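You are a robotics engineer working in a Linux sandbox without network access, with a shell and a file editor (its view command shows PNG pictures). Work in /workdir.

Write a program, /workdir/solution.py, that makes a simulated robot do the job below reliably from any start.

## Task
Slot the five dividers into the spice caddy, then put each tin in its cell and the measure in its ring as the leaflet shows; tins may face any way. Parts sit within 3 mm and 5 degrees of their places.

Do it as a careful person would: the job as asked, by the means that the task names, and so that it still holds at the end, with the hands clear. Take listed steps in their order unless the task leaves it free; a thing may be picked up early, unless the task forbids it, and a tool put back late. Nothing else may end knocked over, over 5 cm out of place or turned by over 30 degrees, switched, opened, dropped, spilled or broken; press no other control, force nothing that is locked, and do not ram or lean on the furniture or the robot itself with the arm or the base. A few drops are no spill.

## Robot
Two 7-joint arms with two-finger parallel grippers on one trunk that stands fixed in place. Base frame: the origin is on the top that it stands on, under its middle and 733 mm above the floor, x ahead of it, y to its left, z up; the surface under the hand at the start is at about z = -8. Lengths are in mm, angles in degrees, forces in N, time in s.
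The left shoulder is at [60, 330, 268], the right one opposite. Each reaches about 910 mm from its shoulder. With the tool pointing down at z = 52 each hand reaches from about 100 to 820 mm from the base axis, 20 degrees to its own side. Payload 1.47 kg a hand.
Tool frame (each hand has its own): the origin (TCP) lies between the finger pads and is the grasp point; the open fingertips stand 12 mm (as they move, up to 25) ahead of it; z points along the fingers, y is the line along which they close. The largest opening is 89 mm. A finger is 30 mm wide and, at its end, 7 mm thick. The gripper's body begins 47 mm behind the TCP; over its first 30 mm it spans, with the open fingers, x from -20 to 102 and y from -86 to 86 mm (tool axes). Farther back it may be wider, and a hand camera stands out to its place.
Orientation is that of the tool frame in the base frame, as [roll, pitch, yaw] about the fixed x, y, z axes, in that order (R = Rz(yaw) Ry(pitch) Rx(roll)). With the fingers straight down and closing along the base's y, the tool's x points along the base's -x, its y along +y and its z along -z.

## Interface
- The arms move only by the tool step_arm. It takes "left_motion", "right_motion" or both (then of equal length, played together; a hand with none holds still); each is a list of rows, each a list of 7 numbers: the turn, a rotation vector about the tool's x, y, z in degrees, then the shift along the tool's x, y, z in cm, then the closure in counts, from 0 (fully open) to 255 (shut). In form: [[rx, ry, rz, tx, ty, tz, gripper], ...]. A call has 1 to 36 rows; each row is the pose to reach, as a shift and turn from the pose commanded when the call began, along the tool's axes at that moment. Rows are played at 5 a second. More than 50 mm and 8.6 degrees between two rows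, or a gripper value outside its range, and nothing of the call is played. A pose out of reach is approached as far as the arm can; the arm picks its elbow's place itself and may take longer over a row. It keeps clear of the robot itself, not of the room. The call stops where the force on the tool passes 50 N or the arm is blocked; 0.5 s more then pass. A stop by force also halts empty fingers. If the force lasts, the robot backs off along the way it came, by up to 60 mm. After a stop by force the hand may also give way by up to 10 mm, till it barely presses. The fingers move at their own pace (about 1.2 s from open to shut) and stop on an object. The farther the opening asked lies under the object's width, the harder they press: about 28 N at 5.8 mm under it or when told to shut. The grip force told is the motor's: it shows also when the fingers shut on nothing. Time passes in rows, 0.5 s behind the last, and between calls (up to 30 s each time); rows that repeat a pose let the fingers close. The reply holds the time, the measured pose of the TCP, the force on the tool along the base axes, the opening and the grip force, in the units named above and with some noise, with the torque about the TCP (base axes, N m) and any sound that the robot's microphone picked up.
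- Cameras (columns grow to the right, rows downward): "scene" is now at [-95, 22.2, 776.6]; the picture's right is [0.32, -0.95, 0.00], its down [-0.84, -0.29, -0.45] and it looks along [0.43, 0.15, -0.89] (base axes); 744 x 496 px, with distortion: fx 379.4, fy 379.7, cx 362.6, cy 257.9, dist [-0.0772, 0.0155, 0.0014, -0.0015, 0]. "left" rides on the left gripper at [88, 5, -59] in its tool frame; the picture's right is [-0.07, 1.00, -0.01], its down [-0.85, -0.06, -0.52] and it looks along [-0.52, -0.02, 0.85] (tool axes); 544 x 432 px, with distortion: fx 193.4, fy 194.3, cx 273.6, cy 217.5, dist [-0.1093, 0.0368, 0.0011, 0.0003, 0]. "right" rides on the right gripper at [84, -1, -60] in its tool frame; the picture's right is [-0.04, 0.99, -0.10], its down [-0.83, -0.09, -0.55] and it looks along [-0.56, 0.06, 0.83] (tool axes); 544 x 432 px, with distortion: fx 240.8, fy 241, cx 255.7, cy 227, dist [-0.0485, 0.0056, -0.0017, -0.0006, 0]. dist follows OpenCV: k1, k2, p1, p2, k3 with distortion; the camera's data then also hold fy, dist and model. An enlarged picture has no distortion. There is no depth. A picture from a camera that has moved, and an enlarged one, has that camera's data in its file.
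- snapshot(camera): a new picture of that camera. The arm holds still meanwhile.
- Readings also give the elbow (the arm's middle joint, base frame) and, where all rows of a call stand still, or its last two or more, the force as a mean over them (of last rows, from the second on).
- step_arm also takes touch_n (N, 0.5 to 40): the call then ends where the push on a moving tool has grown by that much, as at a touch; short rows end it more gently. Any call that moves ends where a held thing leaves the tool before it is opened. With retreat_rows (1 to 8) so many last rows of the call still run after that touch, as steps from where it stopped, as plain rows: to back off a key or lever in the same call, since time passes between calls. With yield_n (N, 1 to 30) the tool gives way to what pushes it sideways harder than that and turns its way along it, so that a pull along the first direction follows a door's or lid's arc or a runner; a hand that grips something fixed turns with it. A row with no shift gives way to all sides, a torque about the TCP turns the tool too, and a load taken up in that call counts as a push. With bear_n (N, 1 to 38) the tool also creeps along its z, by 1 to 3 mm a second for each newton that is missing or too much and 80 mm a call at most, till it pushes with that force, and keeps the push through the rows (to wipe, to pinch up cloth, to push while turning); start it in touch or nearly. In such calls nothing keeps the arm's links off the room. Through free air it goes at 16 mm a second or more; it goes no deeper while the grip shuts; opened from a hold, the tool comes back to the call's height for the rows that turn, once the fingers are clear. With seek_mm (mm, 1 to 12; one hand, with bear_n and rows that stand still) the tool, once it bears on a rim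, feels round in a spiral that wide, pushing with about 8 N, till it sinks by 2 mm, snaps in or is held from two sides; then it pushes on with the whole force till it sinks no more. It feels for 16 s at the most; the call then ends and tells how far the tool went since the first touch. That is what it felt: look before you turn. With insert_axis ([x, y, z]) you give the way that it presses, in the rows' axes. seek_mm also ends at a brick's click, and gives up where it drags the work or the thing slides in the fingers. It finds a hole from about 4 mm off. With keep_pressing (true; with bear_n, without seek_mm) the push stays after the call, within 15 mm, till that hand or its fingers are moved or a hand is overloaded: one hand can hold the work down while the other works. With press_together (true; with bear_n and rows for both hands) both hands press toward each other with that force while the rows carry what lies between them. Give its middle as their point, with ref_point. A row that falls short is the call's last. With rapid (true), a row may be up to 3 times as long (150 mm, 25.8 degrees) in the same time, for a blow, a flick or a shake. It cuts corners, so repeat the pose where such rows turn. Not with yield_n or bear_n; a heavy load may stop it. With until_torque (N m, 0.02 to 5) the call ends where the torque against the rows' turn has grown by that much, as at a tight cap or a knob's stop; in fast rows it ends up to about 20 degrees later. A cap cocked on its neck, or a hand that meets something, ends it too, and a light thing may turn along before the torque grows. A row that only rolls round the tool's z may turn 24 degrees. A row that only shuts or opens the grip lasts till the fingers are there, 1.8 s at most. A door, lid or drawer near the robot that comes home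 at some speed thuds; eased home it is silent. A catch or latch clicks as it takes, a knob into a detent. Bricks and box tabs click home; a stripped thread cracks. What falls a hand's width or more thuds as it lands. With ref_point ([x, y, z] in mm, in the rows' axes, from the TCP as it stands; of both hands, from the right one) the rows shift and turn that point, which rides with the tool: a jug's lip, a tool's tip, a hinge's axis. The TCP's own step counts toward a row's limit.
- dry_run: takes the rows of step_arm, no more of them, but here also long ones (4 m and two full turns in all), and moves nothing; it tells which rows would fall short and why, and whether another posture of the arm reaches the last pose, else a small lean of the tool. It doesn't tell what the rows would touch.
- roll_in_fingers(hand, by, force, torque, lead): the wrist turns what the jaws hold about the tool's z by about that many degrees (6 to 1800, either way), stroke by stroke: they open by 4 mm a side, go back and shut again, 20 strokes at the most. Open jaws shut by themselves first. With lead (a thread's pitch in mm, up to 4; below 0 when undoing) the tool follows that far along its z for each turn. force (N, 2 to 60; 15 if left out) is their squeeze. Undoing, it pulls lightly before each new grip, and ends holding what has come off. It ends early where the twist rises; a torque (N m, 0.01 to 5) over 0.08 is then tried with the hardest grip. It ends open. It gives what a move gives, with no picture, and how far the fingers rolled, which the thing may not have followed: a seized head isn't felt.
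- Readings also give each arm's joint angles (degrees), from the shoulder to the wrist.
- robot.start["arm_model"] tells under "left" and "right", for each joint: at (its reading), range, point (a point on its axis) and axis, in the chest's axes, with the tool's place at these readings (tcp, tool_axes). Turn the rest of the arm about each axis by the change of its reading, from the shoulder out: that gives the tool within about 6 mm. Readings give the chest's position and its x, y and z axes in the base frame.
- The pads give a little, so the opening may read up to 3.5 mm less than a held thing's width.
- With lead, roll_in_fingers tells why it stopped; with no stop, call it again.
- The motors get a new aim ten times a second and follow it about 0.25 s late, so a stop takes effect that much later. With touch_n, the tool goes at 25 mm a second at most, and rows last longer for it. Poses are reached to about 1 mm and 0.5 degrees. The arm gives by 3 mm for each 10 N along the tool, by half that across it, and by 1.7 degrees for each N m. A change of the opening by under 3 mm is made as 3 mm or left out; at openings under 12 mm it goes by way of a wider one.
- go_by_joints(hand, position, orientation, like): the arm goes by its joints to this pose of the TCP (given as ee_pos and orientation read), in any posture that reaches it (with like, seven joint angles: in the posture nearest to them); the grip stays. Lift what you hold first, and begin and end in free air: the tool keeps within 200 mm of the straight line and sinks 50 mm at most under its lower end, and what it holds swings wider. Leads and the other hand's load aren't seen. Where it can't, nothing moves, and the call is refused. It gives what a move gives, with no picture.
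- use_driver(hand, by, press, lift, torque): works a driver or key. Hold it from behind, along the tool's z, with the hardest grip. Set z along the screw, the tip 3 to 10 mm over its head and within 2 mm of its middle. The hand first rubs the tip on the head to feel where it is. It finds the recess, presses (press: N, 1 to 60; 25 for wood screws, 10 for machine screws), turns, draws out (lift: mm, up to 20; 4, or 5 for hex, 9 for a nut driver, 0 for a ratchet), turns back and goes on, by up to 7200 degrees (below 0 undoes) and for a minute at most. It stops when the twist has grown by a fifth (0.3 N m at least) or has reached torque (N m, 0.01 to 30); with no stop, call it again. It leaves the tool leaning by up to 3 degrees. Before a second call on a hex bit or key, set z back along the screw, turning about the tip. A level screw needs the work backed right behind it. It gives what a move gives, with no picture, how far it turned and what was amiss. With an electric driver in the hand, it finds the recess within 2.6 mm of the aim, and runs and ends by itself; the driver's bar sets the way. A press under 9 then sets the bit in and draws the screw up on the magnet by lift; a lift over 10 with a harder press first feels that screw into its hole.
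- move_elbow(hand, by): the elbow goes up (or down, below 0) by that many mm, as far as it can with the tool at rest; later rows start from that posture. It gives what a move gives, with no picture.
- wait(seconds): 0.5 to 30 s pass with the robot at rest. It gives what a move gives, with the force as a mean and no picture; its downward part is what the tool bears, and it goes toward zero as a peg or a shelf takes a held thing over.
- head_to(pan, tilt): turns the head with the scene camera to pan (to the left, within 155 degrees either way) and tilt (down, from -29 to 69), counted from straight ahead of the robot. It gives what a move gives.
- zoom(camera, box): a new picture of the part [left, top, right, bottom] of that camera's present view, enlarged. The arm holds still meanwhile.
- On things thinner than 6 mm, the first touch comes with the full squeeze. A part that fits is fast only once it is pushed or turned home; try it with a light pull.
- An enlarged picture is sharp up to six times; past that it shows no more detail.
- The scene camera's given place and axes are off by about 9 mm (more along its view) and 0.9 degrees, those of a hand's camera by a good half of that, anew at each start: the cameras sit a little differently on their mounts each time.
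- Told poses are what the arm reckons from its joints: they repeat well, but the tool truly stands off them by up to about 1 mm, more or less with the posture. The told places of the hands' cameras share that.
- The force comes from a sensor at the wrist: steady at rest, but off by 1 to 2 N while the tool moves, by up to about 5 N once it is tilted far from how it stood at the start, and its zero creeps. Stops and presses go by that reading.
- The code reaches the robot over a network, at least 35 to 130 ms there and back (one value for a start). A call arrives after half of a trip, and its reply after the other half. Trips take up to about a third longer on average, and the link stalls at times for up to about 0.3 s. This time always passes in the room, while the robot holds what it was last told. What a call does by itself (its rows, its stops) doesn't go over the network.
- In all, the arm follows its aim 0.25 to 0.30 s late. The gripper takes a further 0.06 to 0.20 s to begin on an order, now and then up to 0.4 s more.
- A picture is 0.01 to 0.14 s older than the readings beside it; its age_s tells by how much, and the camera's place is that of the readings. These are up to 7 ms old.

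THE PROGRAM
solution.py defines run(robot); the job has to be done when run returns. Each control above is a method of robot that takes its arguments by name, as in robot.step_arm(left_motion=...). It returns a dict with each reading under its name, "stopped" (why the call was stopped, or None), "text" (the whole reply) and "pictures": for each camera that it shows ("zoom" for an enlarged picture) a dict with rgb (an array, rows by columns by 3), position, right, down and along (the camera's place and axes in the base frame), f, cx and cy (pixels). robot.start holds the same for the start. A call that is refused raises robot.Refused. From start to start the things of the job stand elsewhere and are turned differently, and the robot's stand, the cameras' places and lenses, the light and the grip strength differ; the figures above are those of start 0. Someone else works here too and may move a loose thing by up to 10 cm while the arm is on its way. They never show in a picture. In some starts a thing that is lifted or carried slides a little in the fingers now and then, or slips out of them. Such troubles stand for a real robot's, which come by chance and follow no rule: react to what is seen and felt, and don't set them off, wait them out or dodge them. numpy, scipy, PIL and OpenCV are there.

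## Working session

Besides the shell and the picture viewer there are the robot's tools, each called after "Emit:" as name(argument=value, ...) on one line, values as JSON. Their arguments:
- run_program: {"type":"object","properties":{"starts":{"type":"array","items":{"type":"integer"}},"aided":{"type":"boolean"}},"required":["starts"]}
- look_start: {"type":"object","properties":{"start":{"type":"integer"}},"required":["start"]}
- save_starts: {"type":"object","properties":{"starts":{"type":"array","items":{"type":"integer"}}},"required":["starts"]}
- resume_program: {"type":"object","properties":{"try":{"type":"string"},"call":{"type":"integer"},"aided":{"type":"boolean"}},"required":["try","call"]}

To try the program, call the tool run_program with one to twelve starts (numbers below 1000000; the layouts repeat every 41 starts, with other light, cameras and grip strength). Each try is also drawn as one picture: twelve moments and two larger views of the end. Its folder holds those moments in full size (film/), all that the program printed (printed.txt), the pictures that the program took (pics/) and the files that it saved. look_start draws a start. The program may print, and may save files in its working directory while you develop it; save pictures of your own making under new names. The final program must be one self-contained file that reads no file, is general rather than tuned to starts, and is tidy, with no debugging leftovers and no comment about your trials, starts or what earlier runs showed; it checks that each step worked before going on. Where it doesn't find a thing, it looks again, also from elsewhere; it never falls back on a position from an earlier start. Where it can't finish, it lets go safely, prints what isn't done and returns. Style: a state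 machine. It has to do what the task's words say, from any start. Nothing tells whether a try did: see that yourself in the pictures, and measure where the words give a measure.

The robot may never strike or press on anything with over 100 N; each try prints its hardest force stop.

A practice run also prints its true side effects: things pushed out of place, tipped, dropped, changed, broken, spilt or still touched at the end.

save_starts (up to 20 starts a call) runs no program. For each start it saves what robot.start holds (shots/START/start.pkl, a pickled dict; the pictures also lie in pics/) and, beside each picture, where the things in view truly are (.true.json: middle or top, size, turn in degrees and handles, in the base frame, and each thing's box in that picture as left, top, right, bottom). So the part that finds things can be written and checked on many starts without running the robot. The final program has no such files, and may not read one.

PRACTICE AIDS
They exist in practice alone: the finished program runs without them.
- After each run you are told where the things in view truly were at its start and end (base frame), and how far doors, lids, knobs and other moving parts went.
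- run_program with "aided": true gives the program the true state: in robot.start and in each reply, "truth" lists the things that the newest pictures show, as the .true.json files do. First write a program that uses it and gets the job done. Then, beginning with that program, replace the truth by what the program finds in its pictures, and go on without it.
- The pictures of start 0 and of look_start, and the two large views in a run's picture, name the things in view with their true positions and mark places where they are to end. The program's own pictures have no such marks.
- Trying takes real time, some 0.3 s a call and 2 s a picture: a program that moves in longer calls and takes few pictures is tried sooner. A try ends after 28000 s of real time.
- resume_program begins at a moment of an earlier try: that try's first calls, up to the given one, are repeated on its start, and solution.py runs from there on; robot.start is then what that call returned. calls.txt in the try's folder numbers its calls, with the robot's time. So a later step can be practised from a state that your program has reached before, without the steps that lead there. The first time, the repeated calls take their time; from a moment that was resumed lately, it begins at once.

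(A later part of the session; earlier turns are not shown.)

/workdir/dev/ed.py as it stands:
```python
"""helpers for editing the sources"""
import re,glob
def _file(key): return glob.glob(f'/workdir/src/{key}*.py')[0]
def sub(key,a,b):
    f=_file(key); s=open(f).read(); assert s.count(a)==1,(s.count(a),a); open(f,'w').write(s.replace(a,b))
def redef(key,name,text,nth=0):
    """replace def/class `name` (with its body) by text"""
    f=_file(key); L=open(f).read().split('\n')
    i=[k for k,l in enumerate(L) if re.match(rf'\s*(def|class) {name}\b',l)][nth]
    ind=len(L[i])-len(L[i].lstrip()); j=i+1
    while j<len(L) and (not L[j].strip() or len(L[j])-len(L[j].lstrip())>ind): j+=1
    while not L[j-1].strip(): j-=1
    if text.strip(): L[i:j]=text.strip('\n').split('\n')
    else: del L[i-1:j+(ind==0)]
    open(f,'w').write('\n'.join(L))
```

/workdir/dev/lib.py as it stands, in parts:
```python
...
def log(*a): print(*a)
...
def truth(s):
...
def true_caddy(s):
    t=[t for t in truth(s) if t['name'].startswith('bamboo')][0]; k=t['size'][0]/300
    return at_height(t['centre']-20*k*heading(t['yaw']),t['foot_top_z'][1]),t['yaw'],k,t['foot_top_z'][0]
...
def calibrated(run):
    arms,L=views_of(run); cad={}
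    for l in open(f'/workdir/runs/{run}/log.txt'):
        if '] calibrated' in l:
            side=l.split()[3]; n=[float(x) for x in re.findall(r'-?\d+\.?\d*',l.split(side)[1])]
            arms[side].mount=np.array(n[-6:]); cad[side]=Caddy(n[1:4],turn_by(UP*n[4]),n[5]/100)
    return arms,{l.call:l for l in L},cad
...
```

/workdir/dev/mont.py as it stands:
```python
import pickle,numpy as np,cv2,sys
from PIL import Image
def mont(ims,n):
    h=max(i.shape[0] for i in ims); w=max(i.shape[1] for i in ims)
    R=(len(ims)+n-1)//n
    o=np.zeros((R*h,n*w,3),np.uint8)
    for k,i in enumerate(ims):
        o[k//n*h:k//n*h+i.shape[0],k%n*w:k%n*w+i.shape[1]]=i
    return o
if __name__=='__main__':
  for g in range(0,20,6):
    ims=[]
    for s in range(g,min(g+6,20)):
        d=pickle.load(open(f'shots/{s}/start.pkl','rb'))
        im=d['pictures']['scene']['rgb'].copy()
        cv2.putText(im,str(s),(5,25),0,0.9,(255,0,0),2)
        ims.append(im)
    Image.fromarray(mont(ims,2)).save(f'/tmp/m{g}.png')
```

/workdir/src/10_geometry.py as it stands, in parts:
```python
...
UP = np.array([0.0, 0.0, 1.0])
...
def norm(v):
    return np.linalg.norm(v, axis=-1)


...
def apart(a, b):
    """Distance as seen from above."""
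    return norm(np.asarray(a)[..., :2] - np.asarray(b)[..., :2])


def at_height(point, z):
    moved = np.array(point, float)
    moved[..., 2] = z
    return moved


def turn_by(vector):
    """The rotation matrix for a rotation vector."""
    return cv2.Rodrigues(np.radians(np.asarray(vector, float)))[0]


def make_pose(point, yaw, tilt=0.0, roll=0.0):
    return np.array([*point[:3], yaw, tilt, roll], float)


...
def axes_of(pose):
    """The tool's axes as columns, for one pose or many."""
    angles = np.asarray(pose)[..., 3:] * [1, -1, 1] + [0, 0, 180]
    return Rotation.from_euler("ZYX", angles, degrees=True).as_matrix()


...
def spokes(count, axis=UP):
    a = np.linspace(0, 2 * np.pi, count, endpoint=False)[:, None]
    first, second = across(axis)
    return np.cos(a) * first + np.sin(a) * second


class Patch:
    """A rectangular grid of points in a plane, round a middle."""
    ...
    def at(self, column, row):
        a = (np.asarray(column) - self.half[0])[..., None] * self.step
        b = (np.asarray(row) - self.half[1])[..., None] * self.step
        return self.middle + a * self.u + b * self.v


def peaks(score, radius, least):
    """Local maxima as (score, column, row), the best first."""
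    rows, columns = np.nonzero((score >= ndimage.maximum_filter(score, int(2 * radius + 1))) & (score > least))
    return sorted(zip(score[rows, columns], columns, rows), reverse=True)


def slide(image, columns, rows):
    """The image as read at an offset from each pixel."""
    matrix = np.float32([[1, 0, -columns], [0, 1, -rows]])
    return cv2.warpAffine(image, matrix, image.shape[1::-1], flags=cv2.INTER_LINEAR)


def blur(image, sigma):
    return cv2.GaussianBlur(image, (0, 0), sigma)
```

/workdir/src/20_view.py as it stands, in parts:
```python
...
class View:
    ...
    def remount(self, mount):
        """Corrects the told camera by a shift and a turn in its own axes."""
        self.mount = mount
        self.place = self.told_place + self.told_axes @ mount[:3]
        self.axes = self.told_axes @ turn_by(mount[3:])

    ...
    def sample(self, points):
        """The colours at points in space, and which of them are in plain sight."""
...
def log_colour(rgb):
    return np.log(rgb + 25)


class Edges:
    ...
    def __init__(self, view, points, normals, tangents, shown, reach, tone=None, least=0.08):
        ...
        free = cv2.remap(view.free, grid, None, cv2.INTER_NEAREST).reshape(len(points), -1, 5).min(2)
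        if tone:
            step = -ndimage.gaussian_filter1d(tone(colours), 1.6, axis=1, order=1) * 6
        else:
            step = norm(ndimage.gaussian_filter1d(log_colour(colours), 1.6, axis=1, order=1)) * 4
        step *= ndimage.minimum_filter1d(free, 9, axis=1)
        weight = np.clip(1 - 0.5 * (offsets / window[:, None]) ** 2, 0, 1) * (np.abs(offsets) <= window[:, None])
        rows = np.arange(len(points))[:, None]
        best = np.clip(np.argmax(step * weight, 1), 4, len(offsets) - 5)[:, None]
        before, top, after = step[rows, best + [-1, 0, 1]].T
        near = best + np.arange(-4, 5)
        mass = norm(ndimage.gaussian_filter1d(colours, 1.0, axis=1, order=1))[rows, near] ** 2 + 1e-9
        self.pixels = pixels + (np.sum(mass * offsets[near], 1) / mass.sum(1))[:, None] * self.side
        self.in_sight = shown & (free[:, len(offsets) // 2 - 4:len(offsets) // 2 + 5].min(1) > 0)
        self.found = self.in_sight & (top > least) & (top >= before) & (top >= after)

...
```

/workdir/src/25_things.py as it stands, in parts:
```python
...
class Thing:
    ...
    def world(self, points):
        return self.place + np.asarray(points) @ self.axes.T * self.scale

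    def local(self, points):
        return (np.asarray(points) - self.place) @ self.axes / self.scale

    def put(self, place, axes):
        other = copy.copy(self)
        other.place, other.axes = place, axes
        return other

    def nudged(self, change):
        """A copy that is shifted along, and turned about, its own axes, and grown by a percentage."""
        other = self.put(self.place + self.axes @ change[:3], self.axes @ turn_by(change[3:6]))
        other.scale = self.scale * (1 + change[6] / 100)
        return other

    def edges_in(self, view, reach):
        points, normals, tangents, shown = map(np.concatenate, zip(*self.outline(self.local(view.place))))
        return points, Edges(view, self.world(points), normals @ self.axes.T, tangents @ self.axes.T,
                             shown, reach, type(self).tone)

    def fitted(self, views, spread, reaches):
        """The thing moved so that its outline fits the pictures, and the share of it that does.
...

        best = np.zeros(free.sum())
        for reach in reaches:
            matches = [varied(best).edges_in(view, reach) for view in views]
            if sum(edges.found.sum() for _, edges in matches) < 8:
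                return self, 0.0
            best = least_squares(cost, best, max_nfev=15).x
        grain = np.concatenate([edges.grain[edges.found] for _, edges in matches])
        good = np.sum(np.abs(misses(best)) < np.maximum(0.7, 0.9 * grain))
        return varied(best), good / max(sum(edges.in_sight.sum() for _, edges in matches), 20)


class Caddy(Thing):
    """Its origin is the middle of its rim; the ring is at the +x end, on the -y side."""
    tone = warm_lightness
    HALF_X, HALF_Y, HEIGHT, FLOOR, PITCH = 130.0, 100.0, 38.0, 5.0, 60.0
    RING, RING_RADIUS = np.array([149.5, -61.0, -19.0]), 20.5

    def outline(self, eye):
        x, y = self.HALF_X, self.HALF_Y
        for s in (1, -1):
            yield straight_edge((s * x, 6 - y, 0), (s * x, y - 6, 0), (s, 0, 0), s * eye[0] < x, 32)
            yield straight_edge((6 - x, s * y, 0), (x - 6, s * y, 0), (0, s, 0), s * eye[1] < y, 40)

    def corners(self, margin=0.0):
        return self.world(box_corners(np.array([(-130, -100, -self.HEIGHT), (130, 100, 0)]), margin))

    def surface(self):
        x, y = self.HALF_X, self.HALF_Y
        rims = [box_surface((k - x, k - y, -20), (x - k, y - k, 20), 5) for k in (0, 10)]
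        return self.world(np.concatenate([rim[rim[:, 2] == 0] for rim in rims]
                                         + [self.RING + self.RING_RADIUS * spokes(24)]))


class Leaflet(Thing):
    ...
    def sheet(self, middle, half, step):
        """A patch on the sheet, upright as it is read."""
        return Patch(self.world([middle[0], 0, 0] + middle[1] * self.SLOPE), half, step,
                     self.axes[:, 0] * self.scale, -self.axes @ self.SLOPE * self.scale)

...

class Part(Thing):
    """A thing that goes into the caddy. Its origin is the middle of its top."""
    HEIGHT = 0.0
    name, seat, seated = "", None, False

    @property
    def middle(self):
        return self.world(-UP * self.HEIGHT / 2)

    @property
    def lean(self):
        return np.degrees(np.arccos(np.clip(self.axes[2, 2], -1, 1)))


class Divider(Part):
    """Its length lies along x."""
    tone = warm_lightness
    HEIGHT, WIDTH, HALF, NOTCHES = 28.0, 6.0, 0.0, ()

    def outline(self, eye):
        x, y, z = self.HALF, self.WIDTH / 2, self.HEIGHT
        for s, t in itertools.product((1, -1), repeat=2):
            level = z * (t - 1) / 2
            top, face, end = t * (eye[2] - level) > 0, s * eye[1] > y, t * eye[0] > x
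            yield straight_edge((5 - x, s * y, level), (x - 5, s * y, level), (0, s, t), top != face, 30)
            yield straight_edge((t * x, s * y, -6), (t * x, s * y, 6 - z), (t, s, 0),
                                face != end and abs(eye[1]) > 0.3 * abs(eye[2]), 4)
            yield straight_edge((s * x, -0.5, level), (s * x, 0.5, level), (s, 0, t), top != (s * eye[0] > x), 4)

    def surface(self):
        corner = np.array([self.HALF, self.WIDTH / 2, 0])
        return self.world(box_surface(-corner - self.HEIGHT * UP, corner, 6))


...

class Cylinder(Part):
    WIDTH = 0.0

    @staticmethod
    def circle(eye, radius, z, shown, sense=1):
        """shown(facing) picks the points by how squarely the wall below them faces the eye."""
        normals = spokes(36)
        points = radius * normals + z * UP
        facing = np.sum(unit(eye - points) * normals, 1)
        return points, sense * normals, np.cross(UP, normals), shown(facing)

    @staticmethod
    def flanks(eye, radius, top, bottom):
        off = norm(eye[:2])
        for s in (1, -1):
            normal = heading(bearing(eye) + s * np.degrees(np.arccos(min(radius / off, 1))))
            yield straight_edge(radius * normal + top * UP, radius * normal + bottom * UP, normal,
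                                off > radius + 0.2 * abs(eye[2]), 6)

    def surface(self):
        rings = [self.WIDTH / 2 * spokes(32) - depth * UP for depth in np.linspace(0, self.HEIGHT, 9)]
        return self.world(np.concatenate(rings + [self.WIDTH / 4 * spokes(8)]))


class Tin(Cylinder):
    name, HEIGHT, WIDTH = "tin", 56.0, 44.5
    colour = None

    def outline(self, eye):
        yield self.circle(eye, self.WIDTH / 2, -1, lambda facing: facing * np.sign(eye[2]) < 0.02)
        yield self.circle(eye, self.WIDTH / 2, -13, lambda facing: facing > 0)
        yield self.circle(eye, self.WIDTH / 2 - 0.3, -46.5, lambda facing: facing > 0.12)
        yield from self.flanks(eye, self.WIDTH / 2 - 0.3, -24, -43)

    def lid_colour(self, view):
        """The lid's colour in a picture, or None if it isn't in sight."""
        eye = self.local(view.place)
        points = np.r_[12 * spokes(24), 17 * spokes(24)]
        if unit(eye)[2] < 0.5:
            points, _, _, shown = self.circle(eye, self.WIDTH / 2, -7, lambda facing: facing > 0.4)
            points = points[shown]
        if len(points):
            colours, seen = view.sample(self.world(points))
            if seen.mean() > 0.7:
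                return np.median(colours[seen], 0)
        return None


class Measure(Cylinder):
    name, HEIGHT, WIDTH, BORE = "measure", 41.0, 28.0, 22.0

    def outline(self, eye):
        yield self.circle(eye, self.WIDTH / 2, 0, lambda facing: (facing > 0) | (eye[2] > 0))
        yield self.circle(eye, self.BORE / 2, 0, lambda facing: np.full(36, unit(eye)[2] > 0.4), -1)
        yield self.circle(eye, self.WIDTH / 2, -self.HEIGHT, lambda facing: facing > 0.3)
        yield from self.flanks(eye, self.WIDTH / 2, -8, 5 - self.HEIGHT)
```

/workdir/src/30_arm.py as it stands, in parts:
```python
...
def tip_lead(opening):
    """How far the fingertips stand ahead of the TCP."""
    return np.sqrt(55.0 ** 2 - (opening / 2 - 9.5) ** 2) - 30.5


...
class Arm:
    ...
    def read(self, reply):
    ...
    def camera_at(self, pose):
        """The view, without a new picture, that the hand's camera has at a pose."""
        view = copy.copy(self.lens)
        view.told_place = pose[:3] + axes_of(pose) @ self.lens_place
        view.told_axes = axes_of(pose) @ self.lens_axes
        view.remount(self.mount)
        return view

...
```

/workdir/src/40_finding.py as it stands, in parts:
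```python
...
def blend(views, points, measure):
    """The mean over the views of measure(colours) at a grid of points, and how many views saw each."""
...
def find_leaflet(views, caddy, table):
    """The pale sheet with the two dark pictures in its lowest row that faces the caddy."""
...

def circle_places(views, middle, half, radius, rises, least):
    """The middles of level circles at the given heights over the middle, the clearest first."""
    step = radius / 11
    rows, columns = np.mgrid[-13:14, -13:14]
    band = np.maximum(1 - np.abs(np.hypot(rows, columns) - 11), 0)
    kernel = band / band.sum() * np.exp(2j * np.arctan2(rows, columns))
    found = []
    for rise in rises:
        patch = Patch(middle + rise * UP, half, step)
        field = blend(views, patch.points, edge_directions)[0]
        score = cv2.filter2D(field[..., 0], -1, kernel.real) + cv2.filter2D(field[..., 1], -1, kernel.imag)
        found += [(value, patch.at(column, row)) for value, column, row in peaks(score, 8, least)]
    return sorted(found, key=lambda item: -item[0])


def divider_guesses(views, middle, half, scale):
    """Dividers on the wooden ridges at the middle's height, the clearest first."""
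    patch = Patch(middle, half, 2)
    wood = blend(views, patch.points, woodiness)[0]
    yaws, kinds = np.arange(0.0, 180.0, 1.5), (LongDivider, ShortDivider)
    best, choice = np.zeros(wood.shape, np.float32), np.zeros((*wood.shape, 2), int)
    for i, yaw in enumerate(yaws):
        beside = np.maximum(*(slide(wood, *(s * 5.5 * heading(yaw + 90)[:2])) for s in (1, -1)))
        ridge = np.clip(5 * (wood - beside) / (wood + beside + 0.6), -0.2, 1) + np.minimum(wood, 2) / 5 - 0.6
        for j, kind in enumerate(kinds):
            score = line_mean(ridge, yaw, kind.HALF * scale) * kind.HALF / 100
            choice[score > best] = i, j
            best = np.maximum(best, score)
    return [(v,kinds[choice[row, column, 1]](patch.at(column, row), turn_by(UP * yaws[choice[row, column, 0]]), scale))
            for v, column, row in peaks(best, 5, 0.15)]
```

View /tmp/m.png

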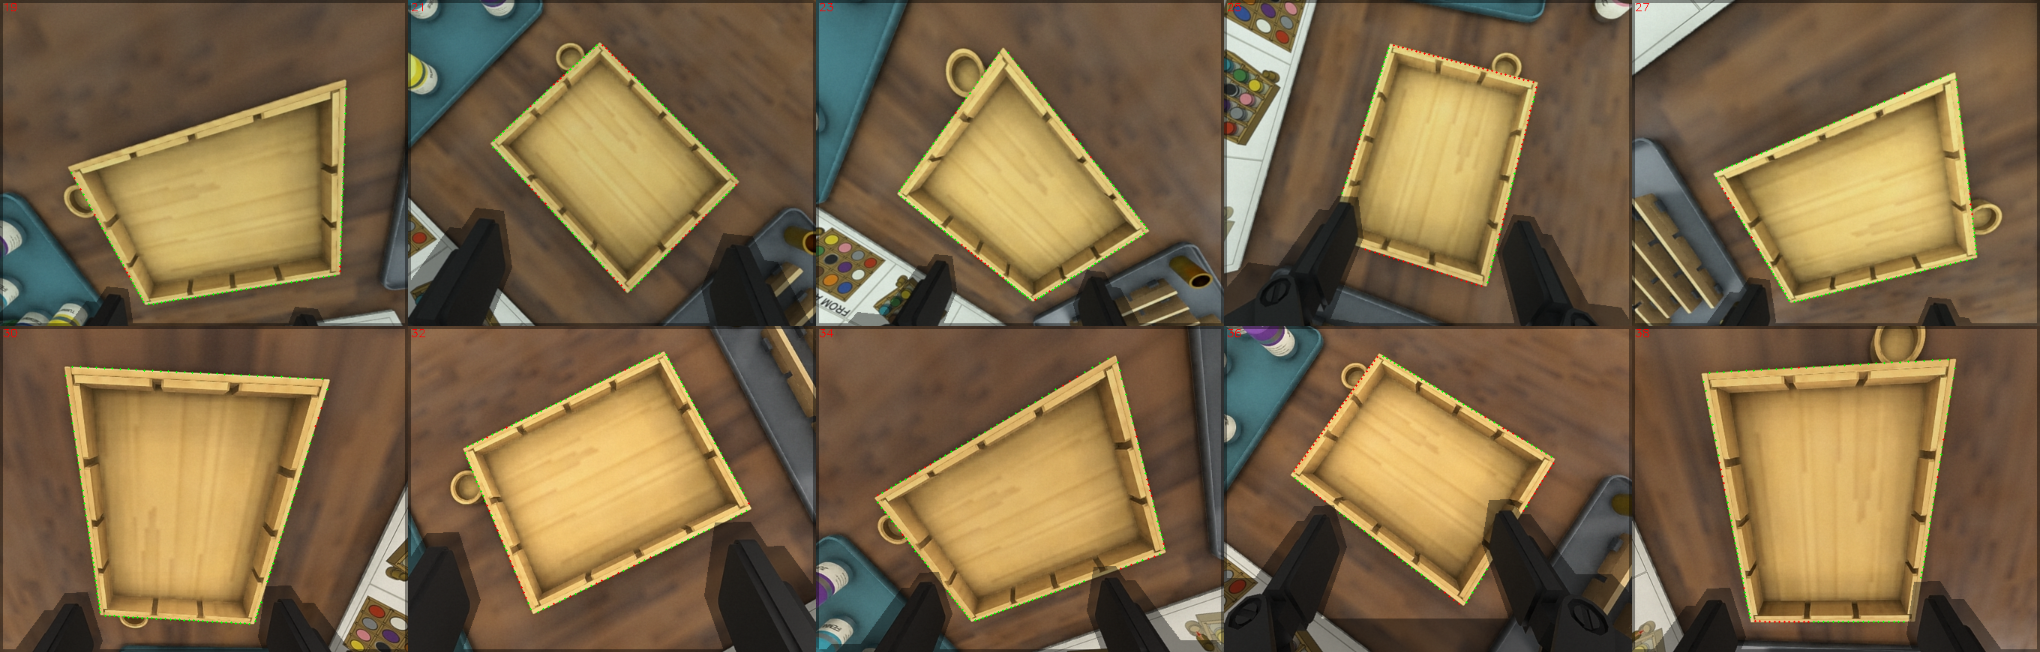

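```bash
cd /workdir && python3 - <<'E'
exec(open('/workdir/dev/ed.py').read())
sub('20','''        best = np.clip(np.argmax(step * weight, 1), 4, len(offsets) - 5)[:, None]
        before, top, after = step[rows, best + [-1, 0, 1]].T
''','''        merit = step * weight * (step > least) * (step >= ndimage.maximum_filter1d(step, 3, axis=1))
        best = np.clip(np.argmax(merit, 1), 4, len(offsets) - 5)[:, None]
''')
sub('20',"self.found = self.in_sight & (top > least) & (top >= before) & (top >= after)","self.found = self.in_sight & (merit.max(1) > 0)")
sub('25',"np.maximum(0.7, 0.9 * grain))","np.maximum(reaches[-1] / 2, 0.9 * grain))")
E
cat > /tmp/a.py <<'E'
exec(open('/workdir/dev/lib.py').read())
for st in(10,28,13):
  arms,L,cad=calibrated(f'009_start{st}'); T=true_caddy(st)
  for side,lo,hi in(('right',18,27+2*(st!=10)),('left',28+2*(st!=10),{10:38,28:42,13:40}[st])):
    V=[l() for k,l in L.items() if lo<=k<=hi]; c=cad[side]
    print([ (round(norm(v.place-arms[side].camera_at(v.pose).place),2)) for v in V])
    for v in V: v.remount(np.zeros(6))
    f,q=c.fitted(V,[20, 20, 20, 0, 0, 5, 6, 5, 5, 5, 0.6, 0.6, 0.6], (16, 10, 5, 2.5, 1.5)); print(st,side,f.place-T[0],V[0].mount,round(q,2),round(f.scale/T[2],4))
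    print('  ',[np.round((f.fitted([v],[3,3,3,0,0,2],(2.5,1.5))[0].place-f.place),1) for v in V])
    class Ring(Thing):
        def outline(self,eye):
            p,n,t,s=Cylinder.circle(eye,20.5,0,lambda f:f<0); yield p,n,t,s&(p[:,0]>-5)
    r,q=Ring(f.world(Caddy.RING),f.axes,f.scale).fitted(V,[5,5,5,0,0,0,10],(4,2,1.5)); print('   ring',f.local(r.place),20.5*r.scale/f.scale,q)
E
python3 /tmp/a.py
```

```text
[np.float64(0.27), np.float64(0.81), np.float64(0.38), np.float64(0.56), np.float64(0.39)]
10 right [-0.43 -0.68 -2.15] [-5.34 -4.74 -8.41  0.17  0.23  0.18] 0.92 1.0032
   [array([0.4, 0. , 0.1]), array([-0.1,  0. ,  0.1]), array([ 0. , -0.2,  0.1]), array([0.2, 1. , 0.1]), array([ 0. ,  0. , -0.1])]
   ring [148.9  -59.85 -15.24] 20.072237093894497 0.9
[np.float64(0.34), np.float64(0.77), np.float64(0.23), np.float64(0.31), np.float64(0.89)]
10 left [-1.49  0.54  1.85] [ 2.45  3.89 -4.08 -0.22 -0.18  0.89] 0.98 0.9995
   [array([ 0.1, -0.1, -0.1]), array([-0.2,  0.1, -0.1]), array([-0.4, -0.1, -0.3]), array([0.4, 0.6, 0.2]), array([-0. , -0.1,  0.5])]
   ring [149.46 -60.23 -16.81] 20.344047235647302 0.8961038961038961
[np.float64(0.23), np.float64(0.85), np.float64(1.15), np.float64(0.4), np.float64(0.44), np.float64(0.48)]
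28 right [ 1.04 -1.25 -0.38] [-2.29  3.31 -8.14 -0.58  0.77 -0.49] 1.0 1.0034
   [array([ 0. , -0.2,  0.1]), array([ 0. ,  0.1, -0.2]), array([-0.4, -0.4, -0.2]), array([0. , 0. , 0.1]), array([0. , 0.1, 0. ]), array([ 0.3, -0.1, -0. ])]
   ring [161.   -62.96 -26.77] 20.283254530325905 0.1919191919191919
[np.float64(0.33), np.float64(0.74), np.float64(0.39), np.float64(0.65), np.float64(0.38), np.float64(0.11)]
28 left [0.26 0.05 0.19] [-1.6  -1.97  0.36  0.   -0.01 -0.16] 1.0 1.0031
   [array([-0. , -0. ,  0.1]), array([ 0.1, -0.1,  0.1]), array([-0.1,  0.1, -0.1]), array([-0.2,  0.1, -0. ]), array([ 0.1, -0. , -0. ]), array([ 0.1, -0.1, -0.2])]
   ring [148.92 -59.84 -15.41] 20.08039006277264 1.0
[np.float64(0.54), np.float64(0.47), np.float64(0.51), np.float64(0.4), np.float64(0.51), np.float64(0.68)]
13 right [-0.19 -0.21 -0.92] [-1.59  0.81 -1.17 -0.18  0.3   0.1 ] 1.0 1.0027
   [array([0. , 0. , 0.1]), array([-0.3, -0.2, -0.3]), array([-0.1, -0. ,  0. ]), array([-0. ,  0.1, -0.2]), array([0., 0., 0.]), array([0.1, 0.1, 0.3])]
   ring [149.5 -61.  -19. ] 20.5 0.0
[np.float64(0.79), np.float64(0.13), np.float64(0.2), np.float64(0.31), np.float64(0.44)]
13 left [-1.16  0.35  0.33] [-4.47  2.88 -7.09  0.25  0.02  0.31] 1.0 1.0007
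   [array([-0.1, -0.1, -0.2]), array([-0.1, -0. ,  0.3]), array([ 0. ,  0.1, -0. ]), array([0., 0., 0.]), array([ 0.1, -0.1, -0. ])]
   ring [149.01 -59.72 -15.52] 20.114432264315727 1.0
```

```bash
cd /workdir && python3 - <<'E'
exec(open('/workdir/dev/ed.py').read())
sub('25','np.array([149.5, -61.0, -19.0]), 20.5','np.array([149.0, -60.0, -15.5]), 20.0\n    CELLS = np.array([(x, y, 0.0) for y in (60, 0, -60) for x in (-90, -30, 30, 90)])')
sub('25',"HALF_X, HALF_Y, HEIGHT, FLOOR, PITCH = 130.0, 100.0, 38.0, 5.0, 60.0","HALF_X, HALF_Y, HEIGHT, DEPTH = 130.0, 100.0, 38.0, 32.0")
redef('40','circle_places','''
def circle_scores(views, patch):
    """How well a circle with a radius of eleven grid steps fits round each point of the patch."""
    rows, columns = np.mgrid[-13:14, -13:14]
    band = np.maximum(1 - np.abs(np.hypot(rows, columns) - 11), 0)
    kernel = band / band.sum() * np.exp(2j * np.arctan2(rows, columns))
    field = blend(views, patch.points, edge_directions)[0]
    return cv2.filter2D(field[..., 0], -1, kernel.real) + cv2.filter2D(field[..., 1], -1, kernel.imag)


def standing_guesses(kind, views, ground, half, scale):
    """Cylinders under the level circles that their tops would show, the clearest first."""
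    found = []
    for rise in (3, 13, 30):
        patch = Patch(ground + (kind.HEIGHT * scale + rise) * UP, half, kind.WIDTH * scale / 22)
        scores = circle_scores(views, patch) - rise / 500
        found += [(score, patch.at(column, row)) for score, column, row in peaks(scores, 8, 0.38)]
    return [[kind(place, np.eye(3), scale)] for _, place in sorted(found, key=lambda item: -item[0])]


def lying_guesses(kind, views, ground, half, scale):
    """For each blot in the colour of a cylinder's wall, the ways in which one might lie there."""
    patch = Patch(ground + (0.8 * kind.WIDTH + 2) * UP, half, 2)
    wall = blend(views, patch.points, kind.wall_tone)[0]
    middles = [patch.at(column, row) - 0.3 * kind.WIDTH * UP
               for _, column, row in peaks(blur(wall, 4) - blur(wall, 14), 8, 0.12)]
    turns = [turn_by(UP * yaw) @ turn_by([0, 90, 0]) for yaw in range(0, 360, 20)]
    return [[kind(middle + axes[:, 2] * kind.WALL_DEPTH * scale, axes, scale) for axes in turns] for middle in middles]
''')
sub('40','''    return [(v,kinds[choice[row, column, 1]](patch.at(column, row), turn_by(UP * yaws[choice[row, column, 0]]), scale))
            for v, column, row in peaks(best, 5, 0.15)]''','''    return [[kinds[choice[row, column, 1]](patch.at(column, row), turn_by(UP * yaws[choice[row, column, 0]]), scale)]
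            for _, column, row in peaks(best, 5, 0.25)]''')
sub('40','''def divider_guesses(views, middle, half, scale):
    """Dividers on the wooden ridges at the middle's height, the clearest first."""
    patch = Patch(middle, half, 2)''','''def divider_guesses(views, ground, half, scale):
    """Dividers on edge under the wooden ridges in sight, the clearest first."""
    patch = Patch(ground + (Divider.HEIGHT * scale + 3) * UP, half, 2)''')
sub('25','''    name, HEIGHT, WIDTH = "tin", 56.0, 44.5
    colour = None
''','''    name, HEIGHT, WIDTH, WALL_DEPTH = "tin", 56.0, 44.5, 35.0
    GRIP_DEPTHS, SLACK = (17.0,), 4.0
    colour = None

    @staticmethod
    def wall_tone(colours):
        return colours.min(-1) / 200
''')
sub('25','''    name, HEIGHT, WIDTH, BORE = "measure", 41.0, 28.0, 22.0
''','''    name, HEIGHT, WIDTH, WALL_DEPTH, BORE = "measure", 40.0, 28.0, 20.0, 22.0
    GRIP_DEPTHS, SLACK = (14.0,), 4.0

    @staticmethod
    def wall_tone(colours):
        return 1.5 * (colours[..., 1] - colours[..., 2]) / (colours[..., 1] + 10)
''')
redef('25','Part','''
class Part(Thing):
    """A thing that goes into the caddy. Its origin is the middle of its top.

    SPINS are the turns about its z that leave it as it was. The fingers reach down its sides
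    by one of GRIP_DEPTHS, and open by SLACK on each side to come and go.
    """
    name, HEIGHT, WIDTH, SPINS, GRIP_DEPTHS, SLACK = "", 0.0, 0.0, (), (), 0.0

    @property
    def middle(self):
        return self.world(-UP * self.HEIGHT / 2)

    @property
    def lean(self):
        return np.degrees(np.arccos(np.clip(self.axes[2, 2], -1, 1)))

    @property
    def opening(self):
        return self.WIDTH * self.scale + 2 * self.SLACK

    def overlaps(self, other):
        return np.min(norm(self.core()[:, None] - other.core())) < 0.4 * (self.WIDTH + other.WIDTH)

    def held(self, tilt, depth, offset=0.0):
        """The part in the frame of a tool that grips it at that tilt, and so far along its x."""
        axes = axes_of(make_pose(np.zeros(3), 0, tilt)).T
        pads = (tip_lead(self.WIDTH * self.scale) - 6) * UP
        return self.put(pads - axes @ [offset, 0, 6 - depth], axes)
''')
sub('25','''    HEIGHT, WIDTH, HALF, NOTCHES = 28.0, 6.0, 0.0, ()
''','''    HEIGHT, WIDTH, HALF, NOTCHES = 28.0, 6.0, 0.0, ()
    SPINS, GRIP_DEPTHS, SLACK = (0, 180), (17.0, 8.0), 3.5

    def core(self):
        return self.world(np.linspace(-self.HALF, self.HALF, 50)[:, None] * [1, 0, 0] - UP * self.HEIGHT / 2)

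    def holds(self, arm):
        """The ways to hold it, with their costs. Each leaves one end right under the hand's camera."""
        for tilt, depth in itertools.product((0, 12, -12, 24, -24), self.GRIP_DEPTHS):
            eye = self.held(tilt, depth).local(arm.lens_place) * self.scale
            end = eye[0] + eye[2] * np.tan(np.radians(tilt - 7))
            yield abs(tilt) / 8 + (17 - depth) / 3, self.held(tilt, depth, self.HALF * self.scale - end)

    def located(self, views):
        return self.fitted(views, [8, 4, 2, 0, 0.7, 3], (6, 4, 3))
''')
sub('25','''class Cylinder(Part):
    WIDTH = 0.0
''','''class Cylinder(Part):
    SPINS = np.arange(0, 360, 7.5)

    def core(self):
        return self.middle[None]

    def holds(self, arm):
        """The ways to hold it, with their costs."""
        for tilt in (0, 12, -12, 24, -24, 36, -36, 48, -48, 62, -62, 75):
            yield abs(tilt) / 8, self.held(tilt, self.GRIP_DEPTHS[0] - min(abs(tilt), 24) / 10)

    def located(self, views):
        """Fits it where it is thought to be; it may lean, as on the rim of a tray."""
        spread, reaches = [5, 5, 3, 8, 8], (5, 4, 3)
        best = first = self.fitted(views, spread, reaches)
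        if 0.3 < first[1] < 0.8 and self.lean < 45:
            for tip in 13 * spokes(6):
                other = first[0].nudged(np.r_[0, 0, 0, tip, 0]).fitted(views, spread, reaches[1:])
                if other[1] > max(best[1], first[1] + 0.06):
                    best = other
        return best
''')
E
cat >> src/40_finding.py <<'E'
def confirmed(guesses, views, known, limit=40):
    """The parts whose outlines the pictures bear out. Each entry of guesses lists ways for one part to lie."""
    found = []
    for ways in guesses:
        if limit == 0 or any(ways[0].overlaps(other) for other in known + found):
            continue
        limit -= 1
        if len(ways) > 3:
            ways = sorted(ways, key=lambda way: -sum(way.edges_in(view, 3)[1].found.sum() for view in views))[:3]
        part, share = max((way.located(views) for way in ways), key=lambda fit: fit[1])
        if share > 0.4: log("   found", part.name, part.middle, part.lean, share)  #dbg
        if share > 0.6 and not any(part.overlaps(other) for other in known + found):
            found.append(part)
    return found


def read_plan(view, leaflet):
    """The colours of the lids in the leaflet's picture from above, in the order of the caddy's cells."""
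    patch = leaflet.sheet((125, 50), (85, 65), 0.68)
    scores = cv2.dilate(circle_scores([view], patch), np.ones((3, 3)))
    flip = np.array([1, -1])

    def grid(size):
        _, score, _, middle = cv2.minMaxLoc(np.mean([slide(scores, *(c[:2] * flip * size)) for c in Caddy.CELLS], 0))
        return score, size, middle

    score, size, middle = max(map(grid, np.arange(0.44, 0.56, 0.005)))
    log("plan", score, size, middle)  #dbg
    if score < 0.5:
        return None

    def colour(spot):
        disc = middle + (spot + np.r_[6 * spokes(8), 12 * spokes(16)])[:, :2] * flip * size
        return np.median(view.sample(patch.at(*disc.T))[0], 0)

    sense = min((1, -1), key=lambda s: colour(s * Caddy.RING).sum())
    return np.array([colour(sense * cell) for cell in Caddy.CELLS])


def match_colours(seen, printed):
    """Pairs seen colours with printed ones, allowing for another light. Returns the pairs of indices."""
    def traits(colours):
        tones = log_colour(np.array(colours))
        return tones - 0.35 * tones.mean(-1, keepdims=True)

    gaps = traits(seen)[:, None] - traits(printed)
    best = (np.inf, None)
    for light in np.linspace(-0.3, 0.6, 10):
        for _ in range(4):
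            pairs = linear_sum_assignment(np.sum((gaps - light) ** 2, -1))
            light = (gaps[pairs].sum(0) + 0.15) / (len(pairs[0]) + 1)
        cost = np.sum((gaps[pairs] - light) ** 2) + np.sum((light - 0.15) ** 2)
        if cost < best[0]:
            best = cost, list(zip(*pairs))
            note = light, norm(gaps[pairs] - light), np.sort(norm(gaps - light), 1)[:, :2].max(1)  #dbg
    log("colours", *note)  #dbg
    return best[1]


E
cat > /tmp/a.py <<'E'
exec(open('/workdir/dev/lib.py').read())
ims=[]
N='caraway cayenne cinnamon fennel garlic juniper nigella oregano paprika poppy sumac turmeric'.split()
for st,lc,tc,dc in((10,40,(42,44,46),(58,60,62)),(13,42,(60,62),(44,46,48)),(28,44,(46,48,50),(62,64,66))):
    arms,L,cad=calibrated(f'009_start{st}'); T=truth(st); s=cad['left'].scale
    V=[l() for k,l in L.items() if k<=17]; t=cad['left'].place[2]-38*s
    l=find_leaflet(V,cad['left'],t); l,q=l.fitted(list(filter(l.faces, V)), [20, 20, 5, 0, 0, 5], (16, 10, 6)); print(l.place[2]-t,q)
    v=L[lc](); plan=read_plan(v,l); print(np.abs(v.axes-arms[v.side].camera_at(v.pose).axes).max())
    pa=l.sheet((125,50),(85,65),.68); sc=circle_scores([v],pa); P=np.array([p[1:] for p in peaks(sc,8,.6)]); print(sorted(P[:,0]),sorted(P[:,1])) if st==10 else 0
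    for calls,nm in((tc,'tin'),(dc,'divider')):
        V=[L[k]() for k in calls]; t0=time.time()
        mid=at_height(np.mean([x['centre'] for x in T if nm in x['name']],0),t); F=[]
        F+=confirmed(standing_guesses(Tin,V,mid,320,s),V,F)
        F+=confirmed([g for g in divider_guesses(V,mid,320,s) if not np.all(np.abs(cad['left'].local(g[0].place)[:2])<[140,110])],V,F)
        F+=confirmed(standing_guesses(Measure,V,mid,320,s),V,F); print(time.time()-t0)
        F+=confirmed(lying_guesses(Tin,V,mid,320,s),V,F,12); print(time.time()-t0)
        F=[f for f in F if f.name=='tin']
        if F:
          for i,j in match_colours([np.mean([c for c in map(f.lid_colour,V) if c is not None],0) for f in F],plan):
            tr=min(T,key=lambda x:apart(x['centre'],F[i].middle))
            if N[j] not in tr['name']: print(N[j],tr['name'],apart(tr['centre'],F[i].middle))
E
python3 /tmp/a.py
```

```text
leaflet (0.7955408096313477, 82, 210)
-1.9932618656456782 0.6161228406909789
plan 0.8871762752532959 0.5 (130, 96)
0.0019371042903365623
[np.int64(83), np.int64(84), np.int64(84), np.int64(115), np.int64(115), np.int64(115), np.int64(144), np.int64(145), np.int64(146), np.int64(175), np.int64(176), np.int64(176), np.int64(206)] [np.int64(64), np.int64(64), np.int64(65), np.int64(66), np.int64(95), np.int64(95), np.int64(95), np.int64(97), np.int64(125), np.int64(125), np.int64(126), np.int64(127), np.int64(127)]
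   found tin [ 471.68  309.97 -148.86] 1.1592940950325519 0.9191176470588235
   found tin [ 617.78  284.8  -149.  ] 0.49785339168455234 0.8611111111111112
   found tin [ 544.91  297.4  -148.71] 0.5224751343494691 0.8809523809523809
   found tin [ 531.9   222.68 -149.47] 0.7921351741256171 0.9457831325301205
   found tin [ 703.54  346.6  -148.48] 0.4551234228305009 0.8875739644970414
   found tin [ 806.6   169.49 -153.16] 0.9927413516172636 0.9625668449197861
   found tin [ 484.59  384.5  -147.46] 2.1276310825377713 0.9793103448275862
   found tin [ 690.71  272.04 -149.07] 0.8822359257130199 0.9388888888888889
   found tin [ 677.76  197.13 -149.72] 0.08750149434605965 0.8895705521472392
   found tin [ 458.96  235.04 -149.12] 0.6521759304396638 0.893048128342246
   found tin [ 630.43  359.38 -148.27] 0.6352022090704276 0.8324022346368715
   found measure [ 657.8    83.62 -160.3 ] 17.29156346433579 0.4427083333333333
1.8822345733642578
   found tin [ 554.21  364.44 -154.2 ] 89.03955907534069 0.91005291005291
   found tin [ 378.9    79.34 -148.44] 92.22052591093576 0.49107142857142855
   found tin [ 384.83   16.69 -162.03] 78.03319406404177 0.4642857142857143
   found tin [ 373.24  182.25 -157.86] 81.86075314850638 0.45789473684210524
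   found tin [ 550.4    27.59 -151.91] 87.35169177339152 0.40625
3.7907514572143555
colours [0.16 0.22 0.3 ] [0.08 0.05 0.08 0.35 0.26 0.13 0.27 0.08 0.12 0.13 0.1  0.08] [0.3  0.39 0.3  0.55 0.27 0.25 0.26 0.48 0.52 0.43 0.44 0.5 ]
turmeric cinnamon tin 72.64101960976713
sumac juniper tin 129.55597628325188
   found long divider [ 470.02 -450.47 -164.85] 0.1637707160768594 0.9339622641509434
   found long divider [ 480.72 -409.47 -164.14] 0.055370489712350736 0.8592964824120602
   found short divider [ 501.32 -328.32 -164.62] 0.16505247659885028 0.8181818181818182
   found short divider [ 490.61 -368.9  -164.57] 0.08343294128103007 0.8578431372549019
   found short divider [ 512.3  -287.73 -165.39] 0.05777723810793949 0.937799043062201
   found measure [ 629.52 -299.07 -160.57] 1.57605882153297 0.8192307692307692
1.451340675354004
   found tin [ 352.19 -124.63 -147.84] 92.95974236891318 0.41414141414141414
   found tin [ 308.68 -198.32 -162.83] 88.05426360583984 0.4036144578313253
   found tin [ 326.84 -199.32 -162.06] 76.7844183220965 0.4311377245508982
3.582919120788574
leaflet (0.7738780975341797, 274, 190)
5.293779440230205 0.9757869249394673
plan 0.8810362219810486 0.51 (128, 105)
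0.0016009027701929246
   found tin [ 299.58 -153.59   24.58] 0.07366305071212835 0.97
   found tin [ 312.92 -217.4    24.36] 0.3319766449171534 0.8823529411764706
   found tin [ 437.72 -244.44   25.24] 0.5888958098859017 0.9065420560747663
   found tin [ 392.21 -310.82   25.08] 0.939406801986426 1.0
   found tin [ 216.45 -126.92   24.23] 0.3286130738091377 0.8514851485148515
   found tin [ 302.59 -296.31   24.91] 0.815756070293106 0.9158878504672897
   found tin [ 459.4  -311.97   26.26] 0.9077954145584497 0.9514563106796117
   found tin [ 430.83 -143.96   25.05] 0.829401712048289 0.860655737704918
   found tin [ 228.66 -233.58   24.84] 0.664665234472791 0.9016393442622951
   found tin [ 195.26 -360.99   33.43] 0.2663455635823326 0.92
   found tin [  39.88 -218.97   20.53] 1.7369370495690493 0.927710843373494
   found tin [ 382.74 -211.54   24.08] 1.2347277539138852 0.8403361344537815
   found tin [  49.61 -220.67   43.49] 44.466679947770814 0.8444444444444444
   found tin [  84.81 -236.4    27.1 ] 14.876055510194194 0.4479166666666667
   found tin [  86.6  -237.75   29.49] 18.187695893461292 0.42391304347826086
   found measure [175.3   90.17  42.52] 5.305747004536097 0.6915887850467289
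2.5217647552490234
   found tin [542.48  37.93  21.53] 80.24135806209819 0.41935483870967744
   found tin [541.86 -72.11  28.15] 75.16307757515027 0.5471698113207547
   found tin [  61.42 -215.16   11.01] 97.85745394027488 0.4175824175824176
   found tin [35.74  5.82 11.07] 82.06617914319975 0.40310077519379844
   found tin [492.79  90.84  15.06] 89.12253864081781 0.4375
4.362856149673462
colours [0.18 0.22 0.27] [0.1  0.07 0.11 0.05 0.09 0.11 0.05 0.04 0.05 0.02 0.09 0.07] [0.38 0.32 0.35 0.33 0.34 0.25 0.44 0.44 0.45 0.32 0.44 0.45]
turmeric nigella tin 64.98279787182105
sumac oregano tin 67.80168647350722
   found long divider [300.87 504.41  12.83] 0.252923505294305 0.9528301886792453
   found long divider [301.3  548.56  11.79] 0.07336841936088154 0.9386792452830188
   found short divider [300.55 460.75  13.26] 0.05102013278513195 0.9362745098039216
   found short divider [291.66 391.85  14.29] 0.16949079840905887 0.9590909090909091
   found short divider [303.19 423.97  13.95] 0.03836285983136386 0.8160377358490566
   found measure [173.63 440.21  18.64] 1.9440402639097332 0.9272030651340997
1.4423093795776367
   found tin [539.41 248.18  15.96] 95.1075104340607 0.5842696629213483
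   found tin [546.66 266.09  17.67] 94.04790529300259 0.45
3.8455004692077637
leaflet (0.7664663791656494, 84, 165)
5.712638675113311 0.9526748971193416
plan 0.9104034304618835 0.5 (128, 100)
0.002645032428887084
   found tin [ 629.09  268.16 -142.08] 0.43959093416399697 0.9696969696969697
   found tin [ 495.09  361.14 -142.83] 0.5898280410958207 0.7712418300653595
   found tin [ 548.87  260.01 -142.4 ] 0.11501235260594882 0.9775280898876404
   found tin [ 564.61  370.22 -142.31] 0.6021648902822649 0.9277777777777778
   found tin [ 798.61  220.63 -146.18] 0.44607982431813326 0.9193548387096774
   found tin [ 512.41  418.24 -141.6 ] 0.7188760056898751 0.8032786885245902
   found tin [ 570.1   439.95 -142.74] 0.8105101595129013 0.8428571428571429
   found tin [ 731.75  450.85 -138.64] 13.327082587231676 0.8819875776397516
   found tin [ 743.81  332.88 -135.23] 0.07203485455886699 0.8388888888888889
   found tin [ 850.9   288.96 -146.27] 0.2570468083227089 0.824468085106383
   found tin [ 489.21  277.22 -143.14] 0.7928302359055229 0.8768115942028986
   found tin [ 818.2   386.66 -146.73] 0.1836528089963738 0.845679012345679
   found tin [ 381.    149.76 -135.79] 19.41689516641935 0.5806451612903226
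   found tin [ 373.49  181.75 -144.83] 17.44436583517625 0.5887096774193549
2.539743661880493
   found tin [ 340.99   98.58 -142.78] 106.22894425926066 0.5
   found tin [ 389.61  225.08 -157.42] 91.02555329046048 0.46258503401360546
   found tin [ 331.41  199.45 -159.55] 80.82537302359941 0.4574468085106383
   found tin [ 404.97  130.48 -149.36] 86.52149988952574 0.5446428571428571
   found tin [ 420.41   35.82 -151.96] 95.05430653009665 0.5
4.438546895980835
colours [0.15 0.24 0.31] [0.15 0.07 0.6  0.22 0.16 0.13 0.08 0.3  0.12 0.26 0.14 0.09] [0.31 0.37 0.64 0.31 0.36 0.41 0.57 0.41 0.55 0.49 0.53 0.49]
sumac garlic tin 120.32834986462716
turmeric cinnamon tin 62.23689382438241
   found long divider [ 495.51 -367.65 -155.72] 0.03206560308902788 0.78125
   found long divider [ 491.01 -415.58 -158.24] 0.039276626421270486 0.8164251207729468
   found short divider [ 554.74 -237.47 -154.6 ] 0.8200859467628958 0.8731707317073171
   found short divider [ 528.   -283.08 -154.65] 0.10193881121097967 0.9117647058823529
   found short divider [ 511.99 -324.94 -154.22] 0.08434131923293799 0.772020725388601
   found measure [ 692.69 -373.55 -156.73] 3.0633282807421347 0.8015564202334631
   found measure [ 321.31 -634.68 -143.42] 18.45647102347575 0.5
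1.6616315841674805
   found tin [ 284.9  -127.11 -147.28] 94.52793700549395 0.4935064935064935
   found tin [ 308.35  -65.39 -149.38] 96.42699304126305 0.4146341463414634
4.184091567993164
```

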